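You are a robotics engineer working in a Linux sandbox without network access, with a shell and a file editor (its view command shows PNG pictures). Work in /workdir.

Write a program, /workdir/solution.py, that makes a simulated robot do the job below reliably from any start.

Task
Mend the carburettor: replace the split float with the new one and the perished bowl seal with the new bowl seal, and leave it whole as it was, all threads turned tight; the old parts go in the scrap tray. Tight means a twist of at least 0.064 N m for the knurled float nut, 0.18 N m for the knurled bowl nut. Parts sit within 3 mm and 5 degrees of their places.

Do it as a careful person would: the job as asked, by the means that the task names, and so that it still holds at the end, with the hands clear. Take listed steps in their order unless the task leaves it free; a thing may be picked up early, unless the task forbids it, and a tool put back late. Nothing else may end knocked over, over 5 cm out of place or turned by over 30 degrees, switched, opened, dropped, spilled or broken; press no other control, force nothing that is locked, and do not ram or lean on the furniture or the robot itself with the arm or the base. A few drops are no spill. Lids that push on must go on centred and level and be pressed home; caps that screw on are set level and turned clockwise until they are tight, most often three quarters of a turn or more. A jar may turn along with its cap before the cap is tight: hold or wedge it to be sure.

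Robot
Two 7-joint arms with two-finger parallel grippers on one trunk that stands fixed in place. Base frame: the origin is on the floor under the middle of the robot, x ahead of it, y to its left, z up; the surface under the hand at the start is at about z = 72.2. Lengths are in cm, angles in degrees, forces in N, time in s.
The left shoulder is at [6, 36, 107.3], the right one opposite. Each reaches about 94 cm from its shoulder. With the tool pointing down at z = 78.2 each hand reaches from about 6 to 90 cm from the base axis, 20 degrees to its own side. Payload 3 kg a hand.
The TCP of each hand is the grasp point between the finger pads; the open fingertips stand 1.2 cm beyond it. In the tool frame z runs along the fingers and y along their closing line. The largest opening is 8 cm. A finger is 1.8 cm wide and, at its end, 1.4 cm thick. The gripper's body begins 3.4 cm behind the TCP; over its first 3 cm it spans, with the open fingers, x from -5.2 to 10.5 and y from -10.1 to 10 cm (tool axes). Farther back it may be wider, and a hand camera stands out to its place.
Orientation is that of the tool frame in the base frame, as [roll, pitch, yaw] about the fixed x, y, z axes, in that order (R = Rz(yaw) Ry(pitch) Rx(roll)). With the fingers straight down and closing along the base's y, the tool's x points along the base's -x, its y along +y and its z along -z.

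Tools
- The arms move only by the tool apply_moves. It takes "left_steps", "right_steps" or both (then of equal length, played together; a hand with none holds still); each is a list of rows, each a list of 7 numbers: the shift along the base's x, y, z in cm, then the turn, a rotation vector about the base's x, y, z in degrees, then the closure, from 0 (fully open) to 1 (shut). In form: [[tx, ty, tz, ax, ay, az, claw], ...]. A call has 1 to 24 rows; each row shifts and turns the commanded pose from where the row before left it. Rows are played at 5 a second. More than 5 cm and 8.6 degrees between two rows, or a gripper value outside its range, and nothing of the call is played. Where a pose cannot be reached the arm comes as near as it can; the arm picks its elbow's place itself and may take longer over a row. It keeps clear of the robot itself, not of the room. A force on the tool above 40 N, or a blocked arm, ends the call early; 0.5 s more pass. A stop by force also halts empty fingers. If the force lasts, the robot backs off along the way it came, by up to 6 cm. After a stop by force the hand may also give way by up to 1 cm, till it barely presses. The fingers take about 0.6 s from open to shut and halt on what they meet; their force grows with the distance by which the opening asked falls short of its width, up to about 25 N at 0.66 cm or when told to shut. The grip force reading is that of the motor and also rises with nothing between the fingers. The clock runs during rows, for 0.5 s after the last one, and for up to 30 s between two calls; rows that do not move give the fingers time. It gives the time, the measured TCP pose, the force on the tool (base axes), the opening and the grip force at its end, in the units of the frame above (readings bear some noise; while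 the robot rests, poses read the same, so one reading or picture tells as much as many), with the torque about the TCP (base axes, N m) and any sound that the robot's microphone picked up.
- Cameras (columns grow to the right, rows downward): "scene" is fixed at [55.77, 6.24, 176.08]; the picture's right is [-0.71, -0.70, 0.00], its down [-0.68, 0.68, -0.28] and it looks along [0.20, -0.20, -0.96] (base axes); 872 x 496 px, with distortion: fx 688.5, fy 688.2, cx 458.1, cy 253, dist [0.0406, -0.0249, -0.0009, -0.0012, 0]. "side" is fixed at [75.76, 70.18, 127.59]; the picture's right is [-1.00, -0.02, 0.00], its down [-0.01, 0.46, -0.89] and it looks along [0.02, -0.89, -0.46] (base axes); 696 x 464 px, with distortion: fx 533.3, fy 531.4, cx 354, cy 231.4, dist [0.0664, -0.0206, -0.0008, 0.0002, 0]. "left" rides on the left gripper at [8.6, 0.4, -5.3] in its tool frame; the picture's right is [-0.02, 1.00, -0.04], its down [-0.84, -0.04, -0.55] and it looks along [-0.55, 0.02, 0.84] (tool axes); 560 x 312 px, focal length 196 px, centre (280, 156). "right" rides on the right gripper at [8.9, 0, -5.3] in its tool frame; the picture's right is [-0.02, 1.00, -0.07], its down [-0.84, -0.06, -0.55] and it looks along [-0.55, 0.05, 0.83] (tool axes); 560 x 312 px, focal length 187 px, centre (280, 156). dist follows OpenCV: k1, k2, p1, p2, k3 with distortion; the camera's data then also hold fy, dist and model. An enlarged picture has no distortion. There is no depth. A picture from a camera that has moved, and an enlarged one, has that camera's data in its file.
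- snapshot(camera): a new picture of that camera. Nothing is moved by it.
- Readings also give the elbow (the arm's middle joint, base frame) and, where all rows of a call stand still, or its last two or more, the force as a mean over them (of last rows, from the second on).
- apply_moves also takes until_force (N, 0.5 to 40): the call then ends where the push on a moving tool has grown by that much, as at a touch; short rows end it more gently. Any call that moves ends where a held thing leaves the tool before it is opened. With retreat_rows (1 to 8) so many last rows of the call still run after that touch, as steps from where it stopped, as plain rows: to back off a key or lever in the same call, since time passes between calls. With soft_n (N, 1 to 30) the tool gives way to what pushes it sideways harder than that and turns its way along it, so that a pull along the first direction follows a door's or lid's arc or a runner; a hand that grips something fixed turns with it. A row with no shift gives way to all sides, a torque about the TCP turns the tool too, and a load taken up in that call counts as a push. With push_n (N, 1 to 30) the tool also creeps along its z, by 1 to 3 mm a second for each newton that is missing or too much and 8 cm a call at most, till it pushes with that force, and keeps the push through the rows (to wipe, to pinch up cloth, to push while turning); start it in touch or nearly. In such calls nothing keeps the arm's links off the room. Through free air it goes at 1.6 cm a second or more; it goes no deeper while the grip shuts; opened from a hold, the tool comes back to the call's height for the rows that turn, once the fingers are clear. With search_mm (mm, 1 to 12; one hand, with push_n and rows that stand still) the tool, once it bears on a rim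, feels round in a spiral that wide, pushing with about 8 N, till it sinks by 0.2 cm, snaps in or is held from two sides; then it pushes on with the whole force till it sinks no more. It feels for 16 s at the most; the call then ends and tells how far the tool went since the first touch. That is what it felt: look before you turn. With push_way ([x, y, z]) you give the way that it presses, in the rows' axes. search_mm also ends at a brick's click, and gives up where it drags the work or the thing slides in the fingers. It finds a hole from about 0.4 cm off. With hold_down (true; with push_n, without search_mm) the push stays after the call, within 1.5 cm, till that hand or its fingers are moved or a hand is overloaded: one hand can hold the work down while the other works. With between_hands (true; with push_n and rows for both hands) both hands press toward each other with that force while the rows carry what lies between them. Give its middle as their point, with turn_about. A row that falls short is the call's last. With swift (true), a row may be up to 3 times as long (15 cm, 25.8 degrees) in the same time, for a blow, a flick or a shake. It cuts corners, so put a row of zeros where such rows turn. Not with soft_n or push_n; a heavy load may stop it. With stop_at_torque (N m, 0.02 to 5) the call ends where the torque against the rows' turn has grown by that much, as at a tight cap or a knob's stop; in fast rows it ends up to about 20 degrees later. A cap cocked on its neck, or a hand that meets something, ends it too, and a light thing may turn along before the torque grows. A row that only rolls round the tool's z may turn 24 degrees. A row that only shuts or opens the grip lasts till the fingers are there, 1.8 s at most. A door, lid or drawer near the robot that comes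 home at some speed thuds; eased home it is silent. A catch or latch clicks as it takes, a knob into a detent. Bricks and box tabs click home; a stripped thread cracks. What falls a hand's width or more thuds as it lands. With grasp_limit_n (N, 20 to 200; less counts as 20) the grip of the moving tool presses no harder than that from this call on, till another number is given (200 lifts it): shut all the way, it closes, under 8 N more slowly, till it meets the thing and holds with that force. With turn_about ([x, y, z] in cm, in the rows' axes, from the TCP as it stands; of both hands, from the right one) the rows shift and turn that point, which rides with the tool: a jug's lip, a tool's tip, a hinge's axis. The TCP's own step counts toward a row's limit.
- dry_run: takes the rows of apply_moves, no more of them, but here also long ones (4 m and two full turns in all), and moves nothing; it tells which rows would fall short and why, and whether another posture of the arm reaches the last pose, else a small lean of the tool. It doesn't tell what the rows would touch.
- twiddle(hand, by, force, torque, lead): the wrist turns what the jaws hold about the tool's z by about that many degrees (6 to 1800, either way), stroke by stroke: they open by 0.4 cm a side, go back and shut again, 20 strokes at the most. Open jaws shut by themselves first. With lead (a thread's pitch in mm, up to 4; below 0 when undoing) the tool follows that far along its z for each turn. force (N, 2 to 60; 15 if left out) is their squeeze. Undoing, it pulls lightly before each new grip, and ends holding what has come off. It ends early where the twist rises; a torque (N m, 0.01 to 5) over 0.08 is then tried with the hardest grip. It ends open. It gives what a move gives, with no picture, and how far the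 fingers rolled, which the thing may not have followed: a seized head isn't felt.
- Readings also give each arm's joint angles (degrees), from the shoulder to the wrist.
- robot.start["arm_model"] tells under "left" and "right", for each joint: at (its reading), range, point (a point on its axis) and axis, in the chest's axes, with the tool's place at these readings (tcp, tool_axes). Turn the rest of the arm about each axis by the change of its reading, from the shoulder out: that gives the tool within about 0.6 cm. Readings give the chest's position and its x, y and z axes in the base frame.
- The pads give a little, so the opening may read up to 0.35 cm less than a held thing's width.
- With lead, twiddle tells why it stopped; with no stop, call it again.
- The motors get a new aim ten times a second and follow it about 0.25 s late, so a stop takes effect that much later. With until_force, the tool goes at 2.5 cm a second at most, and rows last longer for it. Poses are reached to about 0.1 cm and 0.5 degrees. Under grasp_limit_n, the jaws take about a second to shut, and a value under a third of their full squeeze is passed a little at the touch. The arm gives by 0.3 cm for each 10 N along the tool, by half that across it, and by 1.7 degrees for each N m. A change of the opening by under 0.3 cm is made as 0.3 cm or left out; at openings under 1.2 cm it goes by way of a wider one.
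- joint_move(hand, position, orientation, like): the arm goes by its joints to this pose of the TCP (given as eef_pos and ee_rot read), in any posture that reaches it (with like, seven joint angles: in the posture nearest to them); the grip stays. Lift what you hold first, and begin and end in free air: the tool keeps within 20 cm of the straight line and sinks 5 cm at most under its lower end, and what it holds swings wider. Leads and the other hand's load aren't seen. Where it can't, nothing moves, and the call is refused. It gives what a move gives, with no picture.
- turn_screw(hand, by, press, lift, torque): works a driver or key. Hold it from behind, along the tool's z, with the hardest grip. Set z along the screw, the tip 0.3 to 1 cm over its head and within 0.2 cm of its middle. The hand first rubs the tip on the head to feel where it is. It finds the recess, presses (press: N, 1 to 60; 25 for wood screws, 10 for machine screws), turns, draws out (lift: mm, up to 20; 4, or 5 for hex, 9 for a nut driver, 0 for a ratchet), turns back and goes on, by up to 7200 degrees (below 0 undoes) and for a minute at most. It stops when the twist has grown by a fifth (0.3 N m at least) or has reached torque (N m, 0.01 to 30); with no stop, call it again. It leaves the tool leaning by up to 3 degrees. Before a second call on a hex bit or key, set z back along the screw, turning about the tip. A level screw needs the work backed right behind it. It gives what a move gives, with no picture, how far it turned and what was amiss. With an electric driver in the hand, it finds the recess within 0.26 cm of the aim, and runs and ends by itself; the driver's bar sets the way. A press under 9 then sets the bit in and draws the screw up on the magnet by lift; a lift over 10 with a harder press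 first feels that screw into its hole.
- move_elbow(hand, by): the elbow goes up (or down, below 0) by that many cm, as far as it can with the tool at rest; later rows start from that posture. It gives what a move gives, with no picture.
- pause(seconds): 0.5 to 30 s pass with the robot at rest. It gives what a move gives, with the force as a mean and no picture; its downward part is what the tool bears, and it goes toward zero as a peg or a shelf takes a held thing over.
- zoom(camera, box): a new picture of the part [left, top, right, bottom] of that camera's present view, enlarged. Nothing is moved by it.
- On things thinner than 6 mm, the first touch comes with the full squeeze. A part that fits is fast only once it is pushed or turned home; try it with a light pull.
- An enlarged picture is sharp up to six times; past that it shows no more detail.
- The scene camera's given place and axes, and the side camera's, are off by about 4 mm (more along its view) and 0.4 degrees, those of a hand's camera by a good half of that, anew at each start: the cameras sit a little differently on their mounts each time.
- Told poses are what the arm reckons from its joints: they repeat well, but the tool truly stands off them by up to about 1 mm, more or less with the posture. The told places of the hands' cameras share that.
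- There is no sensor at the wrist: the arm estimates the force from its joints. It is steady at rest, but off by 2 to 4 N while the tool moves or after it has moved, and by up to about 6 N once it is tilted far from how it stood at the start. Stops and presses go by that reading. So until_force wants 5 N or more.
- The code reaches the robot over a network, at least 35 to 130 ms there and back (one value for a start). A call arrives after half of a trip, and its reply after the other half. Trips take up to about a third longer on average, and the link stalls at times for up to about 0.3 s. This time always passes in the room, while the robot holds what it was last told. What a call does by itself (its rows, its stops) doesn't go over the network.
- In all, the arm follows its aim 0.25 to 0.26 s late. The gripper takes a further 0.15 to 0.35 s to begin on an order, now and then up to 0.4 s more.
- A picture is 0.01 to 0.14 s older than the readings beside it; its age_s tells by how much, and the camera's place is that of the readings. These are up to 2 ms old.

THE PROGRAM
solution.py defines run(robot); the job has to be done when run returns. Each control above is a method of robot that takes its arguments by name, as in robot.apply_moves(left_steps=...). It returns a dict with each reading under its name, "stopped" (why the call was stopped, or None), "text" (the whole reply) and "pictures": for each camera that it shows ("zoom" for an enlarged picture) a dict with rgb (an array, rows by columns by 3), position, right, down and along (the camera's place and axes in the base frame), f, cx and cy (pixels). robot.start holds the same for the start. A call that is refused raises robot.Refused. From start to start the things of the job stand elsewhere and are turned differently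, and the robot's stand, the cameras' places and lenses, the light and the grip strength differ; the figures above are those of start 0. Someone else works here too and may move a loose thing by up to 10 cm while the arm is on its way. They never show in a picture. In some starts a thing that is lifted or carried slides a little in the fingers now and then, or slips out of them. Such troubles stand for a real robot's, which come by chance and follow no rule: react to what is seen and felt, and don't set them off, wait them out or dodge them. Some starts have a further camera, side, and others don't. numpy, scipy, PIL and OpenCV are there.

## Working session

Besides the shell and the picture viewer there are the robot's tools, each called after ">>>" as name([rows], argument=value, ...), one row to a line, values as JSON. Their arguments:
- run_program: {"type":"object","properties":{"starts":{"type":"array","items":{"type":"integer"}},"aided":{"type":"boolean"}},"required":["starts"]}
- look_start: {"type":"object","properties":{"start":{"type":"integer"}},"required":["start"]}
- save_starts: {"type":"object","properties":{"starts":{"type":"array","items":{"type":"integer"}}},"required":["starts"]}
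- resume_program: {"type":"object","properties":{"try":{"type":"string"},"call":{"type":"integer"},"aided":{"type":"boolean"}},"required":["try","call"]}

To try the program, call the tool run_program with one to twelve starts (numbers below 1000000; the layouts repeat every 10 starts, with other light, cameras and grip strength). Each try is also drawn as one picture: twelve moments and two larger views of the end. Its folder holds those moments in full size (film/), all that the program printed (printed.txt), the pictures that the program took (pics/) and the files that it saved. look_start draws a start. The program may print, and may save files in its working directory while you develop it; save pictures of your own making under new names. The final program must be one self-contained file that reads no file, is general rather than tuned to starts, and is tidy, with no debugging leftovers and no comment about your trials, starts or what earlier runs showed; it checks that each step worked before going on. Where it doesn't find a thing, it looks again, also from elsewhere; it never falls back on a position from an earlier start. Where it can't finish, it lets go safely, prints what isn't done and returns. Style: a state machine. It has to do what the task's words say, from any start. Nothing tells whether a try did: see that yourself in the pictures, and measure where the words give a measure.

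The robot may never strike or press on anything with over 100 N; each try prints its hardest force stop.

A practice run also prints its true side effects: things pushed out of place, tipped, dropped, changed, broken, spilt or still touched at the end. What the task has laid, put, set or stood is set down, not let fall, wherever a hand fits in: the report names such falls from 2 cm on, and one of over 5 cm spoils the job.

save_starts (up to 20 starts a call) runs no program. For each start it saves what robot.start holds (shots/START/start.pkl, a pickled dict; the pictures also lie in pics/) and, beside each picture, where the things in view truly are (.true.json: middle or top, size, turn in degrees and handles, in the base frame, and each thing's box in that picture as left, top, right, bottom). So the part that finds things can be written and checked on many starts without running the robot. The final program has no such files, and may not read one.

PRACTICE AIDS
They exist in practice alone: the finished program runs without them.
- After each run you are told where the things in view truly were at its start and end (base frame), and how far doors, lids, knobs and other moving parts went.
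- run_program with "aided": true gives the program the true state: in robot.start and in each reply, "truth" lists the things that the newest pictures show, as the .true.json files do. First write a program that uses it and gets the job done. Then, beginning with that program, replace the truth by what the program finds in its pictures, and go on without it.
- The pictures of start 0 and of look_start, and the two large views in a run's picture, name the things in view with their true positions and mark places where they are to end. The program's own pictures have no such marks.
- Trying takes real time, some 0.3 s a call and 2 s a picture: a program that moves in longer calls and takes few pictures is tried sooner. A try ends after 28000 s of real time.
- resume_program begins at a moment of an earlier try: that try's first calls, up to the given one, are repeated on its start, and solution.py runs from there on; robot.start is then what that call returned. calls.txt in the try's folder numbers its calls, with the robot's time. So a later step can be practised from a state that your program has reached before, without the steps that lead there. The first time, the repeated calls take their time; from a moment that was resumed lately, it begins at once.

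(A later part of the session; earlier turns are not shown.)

```bash
cd /workdir && cat src/c_hand.py src/d_bench.py
```

```text
# ---------------------------------------------------------------- moving

FINGERS_DOWN = Rotation.from_matrix(np.diag([-1.0, 1.0, -1.0]))


def attitude(yaw, tilt=0.0, lean=0.0):
    """The tool's turn. Its camera looks toward yaw; a tilt below 0 raises the camera, a lean raises one finger."""
    return Rotation.from_euler("ZYX", [yaw, -tilt, lean], degrees=True) * FINGERS_DOWN


def hand_shape(opening):
    """Points on the gripper's fingers, rails, camera and wrist, in the tool frame."""
    inner, outer = opening / 2, opening / 2 + 1.4
    boxes = [((-0.9, 0, 0.9), (-outer, -inner, inner, outer), (TIP, -1)),
             ((-3.4, 0, 3.4), np.linspace(-10, 10, 9), (-PALM, -6.4)),
             (np.linspace(-5.2, 10.5, 7), (-3, 0, 3), (-PALM, -6.4))]
    wrist = [circle(radius, count=radius + 2) - back * UP
             for radius, back in ((6, 10), (6, 14), *product((6, 10, 14), (17, 22)))]
    return np.vstack([list(product(*box)) for box in boxes] + wrist)


class Hand:
    """One arm with its gripper. Its twist is its yaw against the arm's own bearing, which the last joint limits."""

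    TWISTS = (-100, 192)
    STROKE = 288

    def __init__(self, robot, side):
        self.robot, self.side = robot, side
        self.sign = 1 if side == "right" else -1
        self.shoulder = np.array([6.0, -36.0 * self.sign, 107.3])
        self.sight_error = np.zeros(2)
        self.parked = False
        self.least_width = 0.0
        self.read(robot.start)
        self.aim = self.pos.copy()
        self.opening = self.width

    def read(self, reply):
        self.pos = np.array(reply[self.side + "_eef_pos"], float)
        self.rot = Rotation.from_euler("xyz", reply[self.side + "_ee_rot"], degrees=True)
        self.force = np.array(reply[self.side + "_ft_force"], float)
        self.width = reply[self.side + "_width"]
        self.stopped = reply.get("stopped") or ""
        joints = reply[self.side + "_joint angles"]
        self.contorted = abs(joints[2]) > 55 or abs(joints[4]) > 110
        rough = self.yaw_for(self.pos, -joints[6] - joints[4] * np.cos(np.radians(joints[5])))
        yaw, pitch, lean = (self.rot * FINGERS_DOWN.inv()).as_euler("ZYX", degrees=True)
        self.angles = np.array([yaw + 360 * round((rough - yaw) / 360), -pitch, lean])

    @property
    def yaw(self):
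        return self.angles[0]

    @property
    def twist(self):
        return self.sign * (self.yaw - self.yaw_for(self.pos, 0))

    def yaw_for(self, xy, twist):
        return bearing(xy[:2] - self.shoulder[:2]) + self.sign * twist

    def twist_for(self, xy, yaw, near):
        return (self.sign * (yaw - self.yaw_for(xy, 0)) - near + 180) % 360 + near - 180

    def spare_reach(self, spots, angles=(0, 0, 0)):
        """How much farther than to these points the arm would stretch with ease."""
        along = attitude(*angles).apply(UP)
        outward = (spots - self.shoulder) * (1, 1, 0)
        outward = outward - np.multiply.outer(outward @ along, along)
        wrist = spots - 20.7 * along - 8.8 * outward / np.linalg.norm(outward, axis=-1, keepdims=True)
        return 70.3 - np.linalg.norm(wrist - self.shoulder, axis=-1)

    def reaches(self, spot, angles):
        """Whether a pose is in easy reach. The fingers can point outward only as far as the forearm does."""
        spare = self.spare_reach(spot, angles)
        outward = attitude(*angles).apply(UP)[:2] @ direction(self.yaw_for(spot, 0))
        return spare > 0 and outward < max(0.25, 0.8 - 0.025 * spare)

    def check_hold(self):
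        if self.least_width and self.width < self.least_width:
            raise Trouble("the part slipped out of the fingers")

    def play(self, rows, **options):
        """Plays rows of shift and turn; true if the hand met something."""
        claw = 1 - np.clip(self.opening / FULL_OPENING, 0, 1)
        rows = np.array([[*row, claw] for row in rows], float)
        self.parked = False
        for first in range(0, len(rows), 24):
            chunk = rows[first:first + 24]
            self.read(self.robot.apply_moves(**{self.side + "_steps": chunk.tolist()}, **options))
            self.aim = self.aim + chunk[:, :3].sum(0)
            miss = np.linalg.norm(self.aim - self.pos)
            if self.stopped or "push_n" in options or miss > 1:
                self.aim = self.pos.copy()
            elif miss < 0.2:
                self.aim = (self.aim + self.pos) / 2
            self.check_hold()
            if self.stopped or miss > 1:
                break
        return bool(self.stopped) and "left the tool" not in self.stopped

    def follow(self, poses, step, **options):
        """Goes through poses, each a point and angles, in even rows."""
        poses = np.vstack([np.r_[self.aim, self.angles], poses])
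        legs = np.diff(poses, axis=0)
        lengths = np.maximum(np.linalg.norm(legs[:, :3], axis=1) / step, np.abs(legs[:, 3:]).sum(1) / 8)
        marks = np.r_[0, np.cumsum(lengths + 1e-6)]
        ticks = np.linspace(0, marks[-1], int(marks[-1]) + 2)
        poses = np.column_stack([np.interp(ticks, marks, column) for column in poses.T])
        turns = [(attitude(*after[3:]) * attitude(*before[3:]).inv()).as_rotvec(degrees=True)
                 for before, after in zip(poses, poses[1:])]
        return self.play(np.hstack([np.diff(poses[:, :3], axis=0), turns]), **options)

    def move(self, goal, angles=None, opening=None, step=3.0, within=0.4):
        """Goes through free air to a pose, and corrects till it is that near."""
        angles = self.angles if angles is None else angles
        self.opening = self.opening if opening is None else opening
        for _ in range(4):
            if self.follow(np.r_[goal, angles], step):
                raise Trouble(f"the {self.side} hand was stopped: {self.stopped}")
            miss = np.linalg.norm(self.pos - goal)
            if miss <= within and np.abs(self.angles - angles).max() < 2:
                return
            if miss > 0.3 and np.linalg.norm(self.force) > 12:
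                raise Trouble(f"the {self.side} hand met something")
            if miss > 0.2:
                self.aim = self.pos.copy()
        if miss > 0.4 or np.abs(self.angles - angles).max() > 2:
            raise Trouble(f"the {self.side} hand does not reach {np.round(goal, 1)}")

    def swing(self, heading, radius):
        """Goes by the joints to a high pose with the elbow on top. Rows that pass near the shoulder swing it out."""
        goal = self.shoulder + point(radius * direction(heading), -2)
        shoulder, elbow = (np.interp(radius, (34, 64), angles) for angles in ((-36, 18), (156, 99)))
        self.read(self.robot.joint_move(hand=self.side, position=goal.tolist(),
                                        orientation=attitude(heading).as_euler("xyz", degrees=True).tolist(),
                                        like=[float(self.sign * heading), float(shoulder), 0, float(elbow), 0, 62, 0]))
        self.aim, self.parked = self.pos.copy(), False

    def feel(self, goal, force=5.0, step=0.15):
        """Goes toward a point till it touches something; true if it did."""
        for _ in range(3):
            if self.follow(np.r_[goal, self.angles], step, until_force=force):
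                return True
            if np.linalg.norm(self.pos - goal) < (0.2 if self.stopped else 1):
                return False
        raise Trouble(f"the {self.side} hand does not reach {np.round(goal, 1)}")

    def lower(self, xy, z, beyond=0.0):
        """Feels its way down to z, and slowly so far beyond; true if it touched. A touch above z has to repeat."""
        if beyond and self.pos[2] > z + 1.2 and self.lower(xy, z + 0.6):
            return True
        last, step = np.inf, 0.15 if beyond else 0.25
        while self.feel(point(xy, z - beyond), step=step):
            if beyond and self.pos[2] < z + 0.15 or last - self.pos[2] < 0.1:
                return True
            last, step = self.pos[2], 0.15
        return False

    def feel_round(self):
        """Feels for the way down in a small spiral."""
        self.play([[0] * 6] * 2, push_n=8, search_mm=3)

    def grip(self, opening=0.0):
        self.opening = opening
        self.play([[0] * 6])
        return self.width

    def roll(self, clockwise, rise=0.0, **options):
        """Turns the upright tool about its own axis."""
        count = int(np.ceil(abs(clockwise) / 24))
        if self.play([[0, 0, rise / count, 0, 0, -clockwise / count]] * count, **options):
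            raise Trouble(f"the {self.side} hand was stopped: {self.stopped}")

    def swivel(self, goal, yaw, within=0.1):
        """Turns the upright tool to a yaw, the quick way, and settles on a point."""
        if abs(self.yaw - yaw) > 16:
            self.roll(self.yaw - yaw)
        self.move(goal, (yaw, 0, 0), within=within)

    def stroke_yaws(self, xy):
        """The least and the greatest yaw of a full stroke of the wrist."""
        middle = self.yaw_for(xy, np.mean(self.TWISTS))
        return middle - self.STROKE / 2, middle + self.STROKE / 2

    def tighten(self, by, pitch, torque):
        """Turns a nut on by at most so many degrees; true if the twist rose to the torque."""
        self.read(self.robot.twiddle(hand=self.side, by=by, force=60, lead=10 * pitch, torque=torque))
        self.aim, self.opening = self.pos.copy(), self.width
        return "rose to the torque" in self.stopped


# ---------------------------------------------------------------- the bench: what lies where, and where there is room

class Bench:
    TILTS = (0, -8, -14, -20, -26, -32, -38, 10, 20)
    TIPPING = (23, -45)

    def __init__(self, robot):
        self.robot = robot
        self.hands = [Hand(robot, "left"), Hand(robot, "right")]
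        self.bowl_nut = Part("bowl nut", "brass", 1.18, 1.5, 10.88, (1.19, 0.85), (1.12, 0.35), 0.45, pitch=0.1)
        self.washer = Part("fibre washer", "red", 0.82, 0.4, 10.45, (0.82, 0.4))
        self.bowl = Part("float bowl", "grey", 2.54, 3.9, 6.55, (2.35, 0.32), (2.54, 2.15))
        self.float_nut = Part("float nut", "brass", 0.93, 1.0, 8.8, (0.9, 0.5), pitch=0.14)
        self.old_float = Part("split float", "brass", 1.93, 1.5, 7.17, (1.93, 0.55))
        self.old_seal = Part("perished bowl seal", "grey", 2.66, 0.38, 6.2, (2.66, 2.22))
        self.new_float = Part("new float", "grey", 1.93, 1.5, 7.17, (1.93, 0.55), place="lost")
        self.new_seal = Part("new bowl seal", "green", 2.66, 0.38, 6.2, (2.66, 2.22), place="lost")
        self.parts = [self.bowl_nut, self.washer, self.bowl, self.float_nut,
                      self.old_float, self.old_seal, self.new_float, self.new_seal]
        self.worker = self.axis = self.front = self.tray = self.room = None
        self.table, self.size = ROUGH_TABLE, 1.0
        self.height = self.bowl_nut.top * max(SIZES) + 1.5
        self.held = self.holder = self.bulk = None

    @property
    def plate(self):
        return Rectangle(self.axis, self.front, PLATE_SIDES * self.size)

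    @property
    def stud_top(self):
        return self.table + STUD_TOP * self.size

    @property
    def cruise(self):
        """The height at which an empty hand clears everything."""
        return self.table + self.height + 4.5

    def nearest_hand(self, xy):
        return min(self.hands, key=lambda hand: distance(xy, hand.shoulder))

    def lying_about(self, but):
        return [part for part in self.parts if part is not but and part.place in ("table", "tray")]

    def hang(self, part):
        """How far under the TCP the underside of a held part is, gripped so that the palm clears the stud."""
        under_palm = STUD_TOP * self.size + 0.25 - PALM - part.seat
        return TIP if part.is_thin else max(TIP + 0.15, TIP + part.height - 1.9, under_palm)

    def obstacles(self, but):
        """Upright cylinders round all things but one part, as rows of x, y, radius and height."""
        body = self.size * np.array([(5.2, 5.8), (2.7, SPIGOT_TOP), (0.5, STUD_TOP)])
        return np.array([(*self.axis, *cylinder) for cylinder in body]
                        + [(*self.axis, part.radius, part.top) for part in self.parts if part.place == "carburettor"]
                        + [(*part.at, part.radius, part.lying_top) for part in self.lying_about(but)]
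                        + [(*xy, 0.5, TRAY_RIM) for xy in self.tray.border()]
                        + [(*xy, 0.4, PLATE_TOP) for xy in self.plate.border()])

    def clearance(self, hand, part, xy, angles):
        """The least gap between the open hand, down at a part, and the other things; minus infinity out of reach."""
        tcp = point(xy + part.grip_offset(angles[0]), part.floor + self.hang(part))
        if not hand.reaches(tcp + self.table * UP, angles):
            return -np.inf
        things = self.obstacles(part)
        points = (tcp + attitude(*angles).apply(hand_shape(part.grip_width + 2)))[:, None]
        level = (points[..., 2] < things[:, 3] + 0.3) & (things[:, 3] > part.floor + 0.1)
        return np.min(distance(points, things) - things[:, 2], where=level, initial=10)

    def stance(self, hand, part, xy, wanted=0, tilts=TILTS, crosswise=False):
        """The gap left and the angles, near a wanted twist, with which the hand best takes or leaves a part there."""
        twists = range(-90, 181, 10)
        if part.heading is not None:
            twists = [hand.twist_for(xy, part.heading + turn, 45) for turn in range(0, 360, 90)]
        choices = []
        for twist, tilt in product(twists, tilts):
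            if (-10 if crosswise else -60 if tilt else -95) <= twist <= 185:
                yaw = hand.yaw_for(xy, twist)
                gap = min(self.clearance(hand, part, xy, (yaw - hand.sign * turn, tilt, 0))
                          for turn in (0, 45, 90)[:1 + 2 * crosswise])
                effort = 0.15 * abs(tilt) + 2 * (tilt > 0) + 0.003 * abs(twist - (175 if tilt < 0 else wanted))
                choices.append((8 * min(gap, 0.6) + min(gap, 4) / 3 - effort, gap, (yaw, tilt, 0)))
        return max(choices)[1:]

    def tipping_yaw(self, hand, part, xy, heading):
        """The yaw with which the hand has the room to tip a part over there, or None."""
        yaw = hand.yaw_for(xy, 90)
        turn = 0 if heading is None else (heading - yaw + 90) % 180 - 90
        room = min(self.clearance(hand, part, xy, (yaw + turn, tilt, 0)) for tilt in (0, *self.TIPPING))
        return yaw + turn if room > 1.5 and abs(turn) < 45 else None

    def free_spots(self, part, *hands):
        """Clear spots on the table that the hands reach, the best first: in from its edge, with a free way to them."""
        plan, gap = self.room
        xy = plan.xy
        far = distance(xy, self.axis)
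        gap = np.min([gap, far - 11 * self.size, distance(xy, self.tray.middle) - self.tray.sides[0] / 2], 0)
        for other in self.lying_about(part):
            gap = np.minimum(gap, distance(xy, other.at) - (7 if self.bowl in (part, other) else other.radius + 1))
        toward_edge = (xy - self.axis) @ direction(self.front)
        scores = 10 + np.minimum(gap, 7) - 0.04 * far - 0.12 * np.maximum(toward_edge - 4, 0)
        for hand in hands:
            spare = hand.spare_reach(np.dstack([xy, np.full(far.shape, self.table + TIP)]))
            scores = (scores - 0.1 * np.maximum(5 - spare, 0)) * (spare > 1)
        return [spot for score, spot in plan.peaks(scores * (gap > 3.5) * (toward_edge < 14), 40) if score > 0]
```

```bash
cd /workdir && cat src/e_handling.py
```

```text
# ---------------------------------------------------------------- finding, taking and carrying parts

class Handling(Bench):
    SURE = 0.62
    LIKELY = 0.45

    # ---- moving about

    def rise(self, hand, extra=0.0):
        if hand.pos[2] < self.cruise + extra - 0.5:
            hand.move(point(hand.pos, self.cruise + extra), step=2.5)

    def park(self, hand):
        if not hand.parked:
            self.rise(hand, 6)
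            hand.swing(-10 * hand.sign, 35)
            hand.parked = True

    def park_all(self):
        for hand in self.hands:
            self.park(hand)

    def route(self, hand, xy, angles):
        """Level poses to a place. The hand turns in easy reach, away from the carburettor; upright, if by much."""
        here, there = np.r_[hand.pos[:2], self.cruise, hand.angles], np.r_[xy[:2], self.cruise, angles]
        spots = np.linspace(point(here, self.table + 4), point(there, self.table + 4), 13)
        ease = np.minimum(distance(spots, self.axis), 19) + 10 * np.minimum(hand.spare_reach(spots), 0)
        spot = point(spots[ease.argmax()], self.cruise)
        before, after = (np.r_[spot, end[3] + hand.yaw_for(spot, 0) - hand.yaw_for(end, 0), end[4:]]
                         for end in (here, there))
        upright = [np.r_[pose[:4], 0, 0] for pose in (before, after) if abs(after[3] - before[3]) > 25]
        corners = [here, before, *upright, after, there]
        return np.vstack([np.linspace(start, end, 25) for start, end in zip(corners, corners[1:])])

    def lowest_heights(self, poses):
        """Heights along a route that keep the held part as low as the things on its way allow."""
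        things = self.obstacles(self.held)
        shape = np.vstack([hand_shape(self.holder.width), self.bulk])
        heights = []
        for pose in poses:
            points = (point(pose, 0) + attitude(*pose[3:]).apply(shape))[:, None]
            over = distance(points, things) < things[:, 2] + 1.5 + 0.2 * things[:, 3]
            heights.append(np.max(np.maximum(over * things[:, 3], 1.5) + 0.9 - points[..., 2]))
        return self.table + np.max(heights - 2.5 * distance(poses[:, None], poses), 1)

    def travel(self, hand, xy, angles, opening=None):
        """Brings a hand over a place, the other out of the way. With a part it keeps low, so that a fall is short."""
        self.park(self.hands[hand is self.hands[0]])
        if hand.parked or hand.contorted:
            self.rise(hand, 6)
            hand.swing(hand.yaw_for(xy, 0), 63)
        if hand is not self.holder:
            self.rise(hand)
            hand.opening = hand.opening if opening is None else opening
        for _ in range(3):
            poses = self.route(hand, xy, angles)
            if hand is self.holder:
                poses[:, 2] = self.lowest_heights(poses)
                if poses[0, 2] > hand.pos[2] + 0.5:
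                    hand.move(poses[0, :3])
            if hand.follow(poses, 4.0):
                raise Trouble(f"the {hand.side} hand was stopped: {hand.stopped}")
            if np.linalg.norm(hand.pos - poses[-1, :3]) < 0.5 and np.abs(hand.angles - angles).max() < 2:
                return
            hand.aim = hand.pos.copy()
        raise Trouble(f"the {hand.side} hand does not reach {np.round(xy, 1)}")

    # ---- looking

    def look(self, camera):
        return View(self.robot.snapshot(camera=camera)["pictures"][camera])

    def look_closer(self, camera, spot, half, wide=None):
        box = (wide or self.look(camera)).box_around(spot, half)
        return View(self.robot.zoom(camera=camera, box=box)["pictures"]["zoom"])

    def unclaimed(self, plan, part):
        """The cells of a plan that show neither the carburettor nor another part that this one could be taken for."""
        if part.floor > TRAY_RIM:
            return np.abs(distance(plan.xy, self.axis) - part.radius - 1) < 1
        free = np.ones(plan.seen.shape, bool)
        for z, radius in ((0, 4.5), (3, 4.5), (5, 4.5), (7, 2.5), (9, 2.5), (10.5, 2), (12, 1)):
            middle, edge = plan.shadow(point(self.axis, self.table) + self.size * np.array([(0, 0, z), (radius, 0, z)]))
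            free &= distance(plan.xy, middle) > distance(edge, middle)
        for other in self.lying_about(part):
            free &= distance(plan.xy, other.at) >= (3 * part.is_ring if other.is_ring else 1.5)
        return free

    def sightings(self, view, part, around, half, step, count=1):
        """The likeliest places of a part in a view, the best first: score, middle, whether upside down, heading."""
        floor = self.table + part.floor
        plan, scores = match_flat(view, part, around, floor, half, step)
        found = [(score, xy, bool(part.under_rims) and shows_underside(plan, part, xy), None)
                 for score, xy in plan.peaks(scores * self.unclaimed(plan, part) * within_reach(plan.xy, 92), count)]
        if found[0][0] < self.SURE and not part.is_thin:
            plan, scores, headings = match_on_side(view, part, around, floor, half, step)
            found += [(score, xy, False, plan.at(headings, xy))
                      for score, xy in plan.peaks(scores * self.unclaimed(plan, part) * within_reach(plan.xy, 92), count)]
        return sorted(found, key=lambda item: -item[0])

    def spot_part(self, hand, part):
        """Looks for a part from over its last known place, notes how it lies if it is seen, and gives the score."""
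        wide = self.look(hand.side)
        error = turned(hand.sight_error, hand.yaw)

        def examine(xy):
            close = self.look_closer(hand.side, point(xy, self.table + part.lying_top), part.radius + 4, wide)
            best = self.sightings(close, part, xy, 2.5, 0.07)[0]
            if part.is_ring and 0.3 < best[0] < 0.75:
                score, xy, _, slope = match_sloping(close, part, point(best[1], self.table + 1.5), 1.2)
                if slope and score > best[0]:
                    return score, xy, False, None
            return best

        found = [examine(part.at + error)]
        if found[0][0] < self.SURE and part.floor < TRAY_RIM:
            found += [examine(xy) for _, xy, _, _ in self.sightings(wide, part, part.at, 14, 0.12, 2)[:3]]
        score, xy, upside_down, heading = max(found, key=lambda item: item[0])
        if score >= self.LIKELY:
            part.at, part.upside_down, part.heading = xy - error, upside_down, heading
            part.place = self.place_at(part)
            if part.floor < TRAY_RIM:
                part.floor = TRAY_FLOOR * (part.place == "tray") + PLATE_TOP * self.plate.holds(part.at)
        return score

    def place_at(self, part):
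        return "tray" if self.tray.holds(part.at, 0.75 * part.radius) else "table"

    def look_for(self, part, xy, floor=0.0):
        """Takes a hand's camera over a place to look for a part there, and gives the score."""
        hand = self.nearest_hand(xy)
        part.place, part.at, part.floor, part.heading = "lost", xy, floor, None
        yaw = hand.yaw_for(xy, 0)
        beyond = max(1 - hand.spare_reach(point(xy, self.cruise)), 0)
        if 4 < distance(xy, self.axis) < 18 or beyond:
            toward = yaw + 180 if beyond else bearing(self.axis - xy)
            yaw = hand.yaw_for(xy, np.clip(hand.twist_for(xy, toward, 45), -90, 180))
        self.travel(hand, xy - beyond * direction(hand.yaw_for(xy, 0)), (yaw, 0, 0), FULL_OPENING)
        return self.spot_part(hand, part)

    def places_to_look(self, part, last):
        """Where a part was last, where the scene camera sees its like, and all round the carburettor."""
        if last is not None:
            yield last
        self.park_all()
        wide = self.look("scene")
        found = []
        for side in (-28, 0, 28):
            middle = self.axis + direction(self.front + 90) * side
            view = self.look_closer("scene", point(middle, self.table), 23, wide)
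            found += self.sightings(view, part, middle, 28, 0.12, 3)
        places = []
        for _, xy, _, _ in sorted(found, key=lambda item: -item[0]):
            if all(distance(xy, other) > 4 for other in places):
                places.append(xy)
        yield from places[:3]
        yield from (self.axis + 9 * direction(self.front + angle) for angle in (0, 70, -70, 140, -140))

    def search_table(self, part, last, least_score):
        """Looks for a lost part all over the table; true if it is found."""
        return any(self.look_for(part, xy) >= least_score for xy in self.places_to_look(part, last))

    # ---- taking and leaving

    def hold(self, hand, part, width=None):
        """Shuts the fingers on a part and checks by their opening that it is that part."""
        if abs((hand.grip() if hand.opening else hand.width) - (width or part.grip_width)) > 0.25:
            part.place, part.at = "lost", hand.pos[:2]
            raise Trouble(f"the fingers shut to {hand.width} cm instead of on the {part.name}")
        self.held, self.holder, part.place, part.floor = part, hand, "hand", 0.0
        hand.least_width = hand.width - 0.3
        underside = point(-part.grip_offset(hand.yaw), -self.hang(part)) + np.vstack([circle(part.radius), 0 * UP])
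        self.bulk = hand.rot.inv().apply(underside)

    def release(self, place, at=None, opening=None):
        hand, part = self.holder, self.held
        self.held = self.holder = None
        part.place, part.at, hand.least_width = place, at, 0.0
        hand.grip(opening or hand.width + 0.9)

    def approach(self, hand, part, angles, opening):
        """Hovers over a part and has a last look at it; false if it is seen to lie otherwise than was thought."""
        at, was_upright, heading = part.at, part.is_upright, part.heading or 0
        self.travel(hand, at + part.grip_offset(angles[0]), angles, opening)
        self.spot_part(hand, part)
        turn = ((part.heading or 0) - heading + 90) % 180 - 90
        return distance(part.at, at) < 1 and part.is_upright == was_upright and abs(turn) <= 20

    def pick(self, hand, part, angles, crosswise=False):
        """Grips a part that lies about; false if it has turned out to lie otherwise.

        A first squeeze crosswise to the final grip sets it exactly on the tool's axis.
        """
        yaw, tilt, _ = angles
        opening = min(part.grip_width + 2, FULL_OPENING)
        if not self.approach(hand, part, (yaw - 90 * hand.sign * crosswise, tilt, 0), opening):
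            return False
        xy = part.at + part.grip_offset(yaw)
        z = self.table + part.floor + self.hang(part) + 0.006 * abs(tilt)
        hand.move(point(xy, self.table + max(part.lying_top, TRAY_RIM) + TIP + 1.2), step=2, within=0.15)
        if hand.lower(xy, z, 0.8 * part.is_thin) and hand.pos[2] > z + 0.65:
            raise Trouble(f"the fingers met something on their way to the {part.name}")
        if crosswise:
            z = hand.pos[2] if part.is_thin else z
            hand.grip()
            across = direction(hand.yaw + 90)
            xy = xy + across * ((hand.pos[:2] - xy) @ across)
            hand.grip(opening)
            hand.move(point(xy, z + 0.3), angles, within=0.06)
            hand.lower(xy, z, 0.6 * part.is_thin)
        by_faces = part.heading is not None and abs((part.heading - yaw) % 180 - 90) < 45
        self.hold(hand, part, by_faces * (part.height - 0.05))
        return True

    def set_down(self, xy, angles, floor=0.0):
        """Lowers the held part till it rests with its middle at xy, and gives where that is."""
        hand, part = self.holder, self.held
        bulk = attitude(*angles).apply(self.bulk)
        tcp = point(xy - bulk[:, :2].mean(0), self.table + floor + self.hang(part))
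        self.travel(hand, tcp, angles)
        if hand.pos[2] > tcp[2] + 4:
            hand.move(tcp + 3.5 * UP, step=2)
        if not hand.lower(tcp, tcp[2], 1.2) or hand.pos[2] > tcp[2] + 2.5:
            raise Trouble(f"the {part.name} found nothing to rest on")
        return xy + (hand.pos - tcp)[:2]

    def resting_place(self, *hands):
        """A spot for the held part and the angles to leave it with. One that is not upright gets room to be tipped."""
        hand, part = self.holder, self.held
        for spot in self.free_spots(part, hand, *hands):
            if part.is_upright:
                gap, angles = self.stance(hand, part, spot, hand.twist, [self.level_tilt()])
                if gap > 1:
                    return spot, angles
            elif all(self.tipping_yaw(hand, part, spot, hand.yaw_for(spot, twist)) is not None for twist in (75, 105)):
                return spot, (hand.yaw_for(spot, 90 * (hand.width > part.grip_width - 0.3)), 0, 0)
        raise Trouble(f"there is no room on the table for the {part.name}")

    def level_tilt(self):
        """The hand's tilt with which the held part is level."""
        return min(range(-44, 24, 2), key=lambda tilt: np.ptp(attitude(0, tilt).apply(self.bulk)[:, 2]))

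    def put_aside(self, *hands):
        """Sets the held part down where its holder and these hands reach it, and sees where the camera puts it."""
        hand, part = self.holder, self.held
        spot, angles = self.resting_place(*hands)
        spot = self.set_down(spot, angles)
        squashed = part.is_ring and hand.width > 1
        self.release("table", spot, squashed * (2 * part.radius + 1.2))
        self.rise(hand)
        seen = self.spot_part(hand, part) >= self.SURE and distance(part.at, spot) < 0.8
        if seen and hand is self.worker and angles[1] == 0 and part.is_upright and part is not self.bowl:
            hand.sight_error += 0.5 * turned(part.at - spot, -hand.yaw)

    def tip_over(self, part):
        """Turns a fallen part over by a quarter, always the same way round, or first takes it where there is room."""
        hand = self.nearest_hand(part.at)
        yaw = self.tipping_yaw(hand, part, part.at, part.heading)
        if yaw is None or part.floor:
            self.shift(part)
        elif self.approach(hand, part, (yaw, 0, 0), part.grip_width + 1.6):
            before, after = ((yaw, tilt, 0) for tilt in self.TIPPING)
            middle = point(part.at, self.table + part.lying_top / 2)
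            depth = UP * max(1.8 - part.lying_top / 2, 0.3)
            tcp = middle - attitude(*before).apply(depth)
            hand.move(tcp + (part.lying_top + 1) * UP, before, within=0.15)
            hand.lower(tcp, tcp[2])
            self.hold(hand, part)
            hand.move(tcp + 1.5 * UP)
            hand.move(middle + 1.5 * UP - attitude(*after).apply(depth), after)
            hand.lower(hand.pos, self.table + 1)
            self.release("table", middle[:2])
            self.travel(hand, part.at, (yaw, 0, 0))
            self.spot_part(hand, part)

    def shift(self, part, *hands):
        """Takes a part from an awkward place to a better one."""
        hand = max(self.hands, key=lambda each: min(self.stance(each, part, part.at)[0], 0.6)
                   - 0.001 * distance(part.at, each.shoulder))
        gap, angles = self.stance(hand, part, part.at)
        if gap < -2:
            raise Trouble(f"the {part.name} lies out of reach")
        if self.pick(hand, part, angles):
            self.put_aside(*hands)

    def fetch(self, hand, part, twist=0, exactly=False):
        """Gets a part that lies about into that hand, upright."""
        for _ in range(16):
            if self.held is part and self.holder is hand:
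                return
            if self.held is part:
                self.put_aside(hand)
            elif part.place == "lost":
                break
            elif not part.is_upright:
                self.tip_over(part)
            else:
                gap, angles = self.stance(hand, part, part.at, twist, [0], exactly)
                if gap > 0.8 and not part.floor:
                    self.pick(hand, part, angles, exactly)
                else:
                    self.shift(part, hand)
        raise Trouble(f"the {part.name} could not be picked up")
```

```bash
cd /workdir && cat src/f_repair.py
```

```text
# ---------------------------------------------------------------- the steps of the job

class Repair(Handling):

    def __init__(self, robot):
        super().__init__(robot)
        self.lookouts = cycle([None, *self.hands])

    # ---- getting to know the bench

    def survey(self):
        """Finds the carburettor, the tray, the new parts and the free table: by the scene camera, else by a hand's."""
        self.park_all()
        hand = next(self.lookouts)
        if hand:
            hand.move(np.array([55, -10 * hand.sign, 104.0]), (0, 0, 0), FULL_OPENING)
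        camera = hand.side if hand else "scene"
        wide = self.look(camera)
        plan, scores = match_carburettor(wide, self.bowl, self.bowl_nut, (70, 0), 45, 0.2, SIZES)
        found = []
        for _, xy in plan.peaks(scores, 3):
            close = self.look_closer(camera, point(xy, self.table + 5), 11, wide)
            near, likeness = match_carburettor(close, self.bowl, self.bowl_nut, xy, 2, 0.15, SIZES)
            score, xy = near.best(likeness)
            plate, front = max(match_plate(close, xy, self.table, size) for size in SIZES)
            found.append((score + plate, xy, front))
        score, self.axis, self.front = max(found, key=lambda item: item[0])
        self.tray = match_tray(wide, self.axis, self.table, 60)
        if score < 0.9 or self.tray is None:
            raise Trouble("the carburettor or the scrap tray is not in sight")
        self.worker = self.nearest_hand(self.axis)
        for part in (self.new_float, self.new_seal):
            plan, scores = match_flat(wide, part, self.axis, self.table, 45, 0.15, SIZES[1:-1])
            score, xy = plan.best(scores * self.unclaimed(plan, part) * within_reach(plan.xy, 88))
            part.place, part.at = ("table", xy) if score > self.SURE else ("lost", None)
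        self.map_room(wide)

    def map_room(self, view):
        """Notes for each spot round the carburettor how far it is from any edge or thing that will stay."""
        plan = Plan(view, point(self.axis, self.table), 50, 0.5)
        bare = (plan.edge < max(0.06, 4 * np.median(plan.edge[plan.seen]))) & plan.seen
        for part in self.lying_about(None):
            bare |= distance(plan.xy, part.at) < part.radius + 2.5
        bare |= distance(plan.xy, self.axis) < 11
        gap = cv2.distanceTransform(bare.astype(np.uint8), cv2.DIST_L2, 5) * plan.step
        regions = cv2.connectedComponents((gap > 2).astype(np.uint8))[1]
        self.room = plan, gap * (regions == plan.at(regions, self.axis))

    def measure(self):
        """Finds the axis from two opposite sides, then the heights of the nut and of the table by touch."""
        hand, nut = self.worker, self.bowl_nut
        found = []
        for view in self.opposite_views(11, 6.5):
            plan, scores = match_carburettor(view, self.bowl, nut, self.axis, 4.5, 0.1, np.geomspace(0.8, 1.4, 17))
            found.append(plan.best(scores))
        if min(score for score, _ in found) < 0.25:
            raise Trouble("the hand camera does not see the bowl nut")
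        error = np.mean([xy for _, xy in found], 0) - self.axis
        for xy in (self.axis, self.tray.middle, *(part.at for part in self.lying_about(None))):
            xy += error
        hand.move(point(self.axis, self.table + self.height + TIP), opening=0)
        top = self.touch_height(self.axis, self.table + 9)
        spots = self.free_spots(nut, hand)
        if not spots:
            raise Trouble("there is no free table in sight")
        self.travel(hand, spots[0], self.stance(hand, nut, spots[0], tilts=[0])[1])
        hand.move(point(spots[0], top - nut.top * min(SIZES) + TIP + 1), step=2)
        table = self.touch_height(spots[0], self.table - 3)
        if not 0.85 < (top - table) / nut.top < 1.25:
            raise Trouble("what was touched is not as high as the carburettor")
        self.table, self.height, self.size = table, top - table, (top - table) / nut.top
        for part in self.parts:
            part.resize(self.size)

    def opposite_views(self, height, half):
        """Close views of the carburettor from two sides, whose errors cancel."""
        hand = self.worker
        for twist in (180, 0):
            self.travel(hand, self.axis, (hand.yaw_for(self.axis, twist), 0, 0), opening=0)
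            yield self.look_closer(hand.side, point(self.axis, self.table + height), half)

    def touch_height(self, xy, lowest):
        hand, last = self.worker, np.inf
        while hand.feel(point(xy, lowest + TIP)):
            if last - hand.pos[2] < 0.1:
                return hand.pos[2] - TIP
            last = hand.pos[2]
        raise Trouble("nothing was there to touch")

    def find_new_parts(self):
        self.locate(self.new_float)
        self.locate(self.new_seal)

    def locate(self, part):
        """Finds a part if it is lost. It may have fallen onto the stud, beside it, or anywhere on the table."""
        if part.place != "lost":
            return
        last = part.at
        near = last is not None and distance(last, self.axis) < 10
        for on_stud, on_table in ((0.56, self.SURE), (0.5, 0.53), (0.47, self.LIKELY)):
            if near and self.bowl_nut.place != "carburettor" and self.search_carburettor(part, on_stud):
                return
            if self.search_table(part, last, on_table):
                return
            near = True
        part.place, part.at = "lost", None
        raise Trouble(f"the {part.name} was not found")

    def search_carburettor(self, part, least_score):
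        """Looks and feels for a lost part on top of the carburettor; true if it is there."""
        hand = self.worker
        if part.is_ring:
            found = self.ring_on_stud(part)[0] > least_score
        elif part.radius < 1.5 and self.look_for(part, self.axis, part.seat) > least_score:
            return True
        else:
            self.straddle(part, hand.yaw_for(self.axis, 0))
            found = abs(hand.grip() - part.grip_width) < 0.25
            hand.grip(max(hand.width, part.grip_width) + 1.2)
        part.place, part.floor = "stud" if found else "lost", 0.0
        return found

    # ---- working on the stud

    def seat_height(self, part):
        """The height of the TCP that holds a fitted part."""
        return self.table + part.seat + self.hang(part)

    def straddle(self, part, yaw):
        """Lowers the open fingers round a part's seat."""
        hand, z = self.worker, self.seat_height(part)
        self.travel(hand, self.axis, (yaw, 0, 0), 1.2 * part.grip_width + 1.3)
        hand.move(point(self.axis, self.table + self.height + TIP + 1.2), within=0.1)
        if hand.lower(self.axis, z, 0.6 * part.is_thin) and hand.pos[2] > z + 0.35:
            raise Trouble(f"the fingers met something on their way to the {part.name}")

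    def is_home(self, part):
        """Feels with the fingertips, close by the stud, whether a part's top is at its height."""
        hand, top = self.worker, self.table + part.top
        above = point(self.axis, max(self.stud_top, top) + TIP + 0.7)
        if distance(hand.pos, self.axis) > 0.5:
            self.travel(hand, self.axis, (hand.yaw_for(self.axis, 0), 0, 0))
        hand.move(above + UP, step=2)
        hand.grip(max(part.radius, 1.1 * self.size))
        hand.move(above, within=0.08)
        hand.lower(self.axis, top + TIP, 0.9)
        error = hand.pos[2] - TIP - top
        self.rise(hand)
        part.place = "carburettor" if abs(error) < 0.25 else "stud"
        return part.place == "carburettor"

    def is_on_thread(self):
        """Pulls lightly at the held nut."""
        return self.worker.feel(self.worker.pos + 0.7 * UP, force=6.5, step=0.1)

    def unscrew(self, nut):
        """Undoes a nut stroke by stroke. The grips on it also tell exactly where the axis is."""
        hand = self.worker
        start = hand.stroke_yaws(self.axis)[0]
        lead = nut.pitch * hand.STROKE / 360
        opening = nut.grip_width + 1.2
        self.straddle(nut, start + 180)
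        if nut is self.bowl_nut and nut.place == "carburettor":
            for yaw in (start + 180, start + 90):
                hand.swivel(point(self.axis, self.seat_height(nut)), yaw)
                self.grip_nut(nut, 1.0)
                hand.grip(opening)
        for stroke in range(24):
            hand.swivel(point(self.axis, self.seat_height(nut) + min(stroke, 7) * lead), start)
            self.grip_nut(nut, 0.5 * (nut.place == "carburettor"))
            hand.roll(-hand.STROKE, lead)
            if not self.is_on_thread():
                return
            self.grip_nut(nut, 0.5)
            hand.grip(opening)
        raise Trouble(f"the {nut.name} does not come off")

    def grip_nut(self, nut, trust=0.0):
        """Shuts the fingers on a fast nut. That draws the hand onto the axis along their closing line."""
        hand = self.worker
        if abs((hand.grip() if hand.opening else hand.width) - nut.grip_width) > 0.6:
            nut.place, nut.at = "lost", self.axis
            raise Trouble(f"the fingers shut to {hand.width} cm instead of on the {nut.name}")
        across = direction(hand.yaw + 90)
        self.axis = self.axis + trust * across * ((hand.pos[:2] - self.axis) @ across)

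    def draw_off(self):
        """Lifts the held part clear of the stud."""
        hand = self.holder
        clear = point(hand.pos, self.stud_top + 0.7 - hand.rot.apply(self.bulk)[:, 2].min())
        if hand.pos[2] < clear[2] - 0.2 and hand.feel(clear, force=30, step=0.45):
            raise Trouble(f"the {self.held.name} is stuck")

    def remove(self, part):
        if part.pitch:
            self.unscrew(part)
        else:
            self.straddle(part, self.worker.yaw_for(self.axis, 0))
        part.upside_down, part.heading = False, None
        self.hold(self.worker, part)
        self.draw_off()

    def take_off(self, part):
        """Takes a part off the carburettor; one that is to go back on is set aside."""
        self.locate(part)
        if part.place in ("carburettor", "stud"):
            self.remove(part)
            if part is not self.old_float:
                self.put_aside()

    def lower_onto_stud(self, part, twist, z):
        """Fetches a part and lowers it on the axis till it rests; gives how far over z the TCP then is."""
        hand = self.worker
        if part.place == "stud":
            self.remove(part)
            self.put_aside()
        self.fetch(hand, part, twist, exactly=True)
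        angles = (hand.yaw_for(self.axis, twist), 0, 0)
        self.travel(hand, self.axis, angles)
        if part is self.bowl:
            hand.lower(self.axis, hand.pos[2] - part.height + 0.5)
        hand.move(point(self.axis, hand.pos[2]), angles, within=0.06)
        hand.lower(self.axis, z, 0.9)
        for _ in range(2):
            if hand.pos[2] > z + 0.35:
                hand.feel_round()
                hand.lower(hand.pos, z, 0.9)
        return hand.pos[2] - z

    def slip_on(self, part):
        """Lowers a part over the stud onto its seat."""
        self.locate(part)
        if part.place == "stud" and self.is_home(part):
            return
        if self.lower_onto_stud(part, 0, self.seat_height(part)) > 1:
            raise Trouble(f"the {part.name} does not go over the stud")
        if part is self.bowl:
            self.worker.feel(self.worker.pos - 1.5 * UP, force=12, step=0.12)
        self.release("stud")
        if not self.is_home(part):
            raise Trouble(f"the {part.name} is not on its seat")

    def start_nut(self, nut):
        """Sets a nut on its thread and turns it, lightly pressed, till it holds."""
        hand = self.worker
        self.locate(nut)
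        twist = np.mean(hand.TWISTS) + hand.sign * hand.STROKE / 2
        if self.lower_onto_stud(nut, twist, self.seat_height(nut) + THREAD_TURNS * nut.pitch) > 0.5:
            raise Trouble(f"the {nut.name} does not sit on its thread")
        hand.roll(hand.STROKE, push_n=5)
        if not self.is_on_thread():
            raise Trouble(f"the {nut.name} did not take its thread")
        self.release("stud")

    def screw_down(self, nut, least_torque):
        """Runs a started nut down and tightens it till the wrist feels more than the least torque."""
        hand, z = self.worker, self.seat_height(nut)
        start = hand.stroke_yaws(self.axis)[1]
        lead = nut.pitch * hand.STROKE / 360
        for stroke in range(1, 7):
            hand.swivel(point(self.axis, z + THREAD_TURNS * nut.pitch - stroke * lead), start)
            self.grip_nut(nut)
            hand.roll(hand.STROKE, -lead)
            hand.grip(nut.grip_width + 1.2)
        for by, spare in ((900, 0.03), (900, 0.02), (360, 0.01), (360, 0.003)):
            hand.swivel(point(self.axis, z + nut.pitch), start - 60)
            if hand.tighten(by, nut.pitch, least_torque + spare):
                hand.swivel(point(self.axis, z), hand.yaw)
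                hand.tighten(60, nut.pitch, least_torque + 0.05)
                if self.is_home(nut):
                    return
                break
        raise Trouble(f"the {nut.name} did not come tight on its seat")

    # ---- the seals

    def beside_stud(self, tilt):
        """Angles that bring the fingers down to the seal, the palm beside the stud, the tips clear of the pipes."""
        hand = self.worker
        yaw = self.front - 50 * hand.sign
        return hand.yaw_for(self.axis, hand.twist_for(self.axis, yaw, 100)), tilt, 0

    def grip_across(self, seal, middle, angles):
        """Grips a seal that lies round the stud from outside, and gives where its middle is in the tool frame."""
        hand = self.worker
        tcp = middle - attitude(*angles).apply([-0.15, 0, -0.15])
        self.travel(hand, tcp, angles, 2 * seal.radius + 0.7)
        hand.move(tcp + 7 * UP, within=0.15)
        if hand.lower(tcp, tcp[2]) and hand.pos[2] > tcp[2] + 0.8:
            raise Trouble(f"the fingers met something on their way to the {seal.name}")
        self.hold(hand, seal, 2 * seal.radius - 0.1)
        self.bulk = hand.rot.inv().apply(middle - hand.pos + circle(seal.radius))
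        return self.bulk.mean(0) * (1, 0, 1)

    def pull_seal(self):
        """Lifts the perished seal off, gripped across, and sets it aside.

        Clear of the stud it squashes and would sink out of the pads, so it is stood on edge on the spigot for that.
        """
        hand, seal = self.worker, self.old_seal
        self.locate(seal)
        if seal.place == "stud":
            self.level_seal(seal)
        elif seal.place != "carburettor":
            return
        middle = point(self.axis, self.table + seal.seat + seal.height / 2)
        in_hand = self.grip_across(seal, middle, self.beside_stud(-40))
        yaw = hand.yaw_for(self.axis, 70)

        def pose(aside, tilt, gap=0.6):
            spot = point(self.axis - aside * direction(yaw), self.table + SPIGOT_TOP * self.size + seal.radius + gap)
            return spot - attitude(yaw, tilt).apply(in_hand), (yaw, tilt, 0)

        if hand.feel(point(hand.pos, pose(0, -40)[0][2]), force=30, step=0.3):
            raise Trouble("the perished seal is stuck")
        hand.least_width = 0.55 * seal.radius
        hand.move(*pose(0.25, 37.5))
        hand.move(*pose(1.15, 44.5))
        if hand.grip() > 1.3 * seal.radius:
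            hand.move(*pose(0.5, -40))
            hand.lower(hand.pos, middle[2] + 1)
            self.release("stud", opening=2 * seal.radius + 0.7)
            raise Trouble("the perished seal did not come clear of the stud")
        hand.move(*pose(11, -40, 3))
        self.put_aside(self.nearest_hand(self.tray.middle))

    def lay_seal(self):
        """Takes the new seal by its wall and lays it on the spigot, the hand leaning away from the stud."""
        hand, seal = self.worker, self.new_seal
        self.locate(seal)
        if seal.place == "stud":
            return
        self.fetch(hand, seal, 90 * hand.sign)
        angles = (hand.yaw_for(self.axis, 90 * hand.sign), 0, -13)
        offset = -attitude(*angles).apply([0, -np.mean(seal.rims) + 0.06, TIP - seal.height / 2])
        tcp = point(self.axis, self.table + SPIGOT_TOP * self.size + 0.6) + offset
        self.travel(hand, tcp, angles)
        hand.lower(tcp, tcp[2] + 1.0)
        hand.move(point(tcp, hand.pos[2]), angles, within=0.06)
        hand.lower(tcp, tcp[2])
        if hand.pos[2] > tcp[2] + 0.9:
            raise Trouble("the new seal does not go over the stud")
        self.release("stud", opening=0.95)
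        hand.move(point(tcp, hand.pos[2] + 5), step=0.6)

    def ring_on_stud(self, seal):
        """Looks straight down on the stud: how surely a seal is round it, its middle, its heading and its slope."""
        hand, angles = self.worker, self.beside_stud(-35)
        self.travel(hand, self.axis - attitude(*angles).apply(CAMERA)[:2], angles, FULL_OPENING)
        error = turned(hand.sight_error, hand.yaw)
        seat = point(self.axis + error, self.table + seal.top + 0.3)
        score, xy, heading, slope = match_sloping(self.look_closer(hand.side, seat, 5), seal, seat, 0.8, 1 / 40)
        return score, xy - error, heading, slope

    def level_seal(self, seal):
        """Grips a seal that hangs askew across its level diameter, and brings it down on the spigot again."""
        hand = self.worker
        _, xy, heading, slope = self.ring_on_stud(seal)
        angles = home = self.beside_stud(-44)
        if slope:
            choices = [(hand.yaw_for(xy, twist), -44, 0) for twist in range(80, 187, 2)]
            angles = max(choices, key=lambda choice: abs(direction(choice[0]) @ direction(heading))
                         + min(hand.spare_reach(point(xy, self.table + seal.top), choice) + 0.5, 0))
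        seat = point(self.axis, self.table + seal.top + 0.25)
        tcp = seat - attitude(*home).apply(self.grip_across(seal, point(xy, seat[2]), angles))
        hand.feel(point(hand.pos, tcp[2] + 3), force=15, step=0.4)
        hand.move(tcp + 3 * UP, home, within=0.08)
        hand.feel(tcp, force=14)
        self.release("stud", opening=2 * seal.radius + 0.7)

    def press_seal(self, seal):
        """Presses a seal home with a fingertip on either side of the spigot, once it is seen to lie level on it."""
        hand, angles = self.worker, self.beside_stud(-35)
        tcp = point(self.axis, self.table + seal.top) - attitude(*angles).apply([-0.7, 0, TIP - 0.05])
        score, _, _, slope = self.ring_on_stud(seal)
        if score > self.LIKELY and not slope:
            self.travel(hand, tcp, angles, 2 * seal.rims[1] + 0.25)
            hand.move(tcp + 7 * UP, within=0.15)
            hand.lower(tcp, tcp[2] + 1.3)
            hand.move(point(tcp, hand.pos[2]), within=0.06)
            hand.feel(tcp - 1.6 * UP, force=29, step=0.13)
            if abs(hand.pos[2] - tcp[2]) < 0.3:
                seal.place = "carburettor"
                self.rise(hand)
                return
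        self.level_seal(seal)
        raise Trouble(f"the {seal.name} lay askew")

    # ---- the scrap

    def scrap(self, part):
        """Sets an old part down in its half of the scrap tray, and sees that it is in there."""
        self.locate(part)
        if part.place == "tray":
            return
        hand = self.nearest_hand(self.tray.middle)
        spot, angles = self.tray_spot(hand, part)
        self.fetch(hand, part, 170)
        spot = self.set_down(spot, angles, TRAY_FLOOR)
        self.release("tray", spot)
        self.rise(hand)
        tray = match_tray(self.look(hand.side), spot, self.table, 25)
        if tray is None or distance(tray.middle, self.tray.middle) > 2:
            self.park(hand)
            self.tray = match_tray(self.look("scene"), self.axis, self.table, 60) or tray or self.tray
            self.travel(hand, spot, angles)
        part.place, part.floor = self.place_at(part), TRAY_FLOOR
        self.spot_part(hand, part)
        if part.place != "tray":
            raise Trouble(f"the {part.name} does not lie in the tray")

    def tray_spot(self, hand, part):
        middle, (length, width) = self.tray.middle, self.tray.sides
        twist = (hand.twist_for(middle, self.tray.along + 90, 0) - 80) % 180 + 80
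        yaw = hand.yaw_for(middle, twist)
        spot = middle + turned((max(width / 2 - part.radius - 2.5, 0), length * (-0.2 if part.is_ring else 0.19)), yaw)
        yaw = hand.yaw_for(middle, np.clip(twist, 140, 185))
        for tilt in self.TILTS:
            if hand.spare_reach(point(spot + part.grip_offset(yaw), self.table + 2), (yaw, tilt, 0)) > 0:
                return spot, (yaw, tilt, 0)
        raise Trouble("the scrap tray is out of reach")

    # ---- after a trouble

    def recover(self):
        """Frees the hands. A part that is still held is set aside; one that has slipped out or sticks counts as lost."""
        if self.held:
            try:
                self.holder.check_hold()
                self.holder.grip()
                if distance(self.holder.pos, self.axis) < 4:
                    self.draw_off()
            except Trouble:
                self.release("lost", self.holder.pos[:2])
        if self.held:
            self.put_aside()
        for hand in self.hands:
            if hand.pos[2] < self.cruise - 0.5:
                if not hand.opening and hand.width > 0.2:
                    hand.grip(hand.width + 0.9)
                hand.feel(hand.pos + 3 * UP, force=20, step=0.4)
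                self.rise(hand)

    def let_go(self):
        """Leaves the bench as safely as it can."""
        for step in (self.recover, lambda: self.held and self.release("lost"), self.park_all):
            try:
                step()
            except (Trouble, self.robot.Refused) as trouble:
                print(f"While letting go: {trouble}")
```

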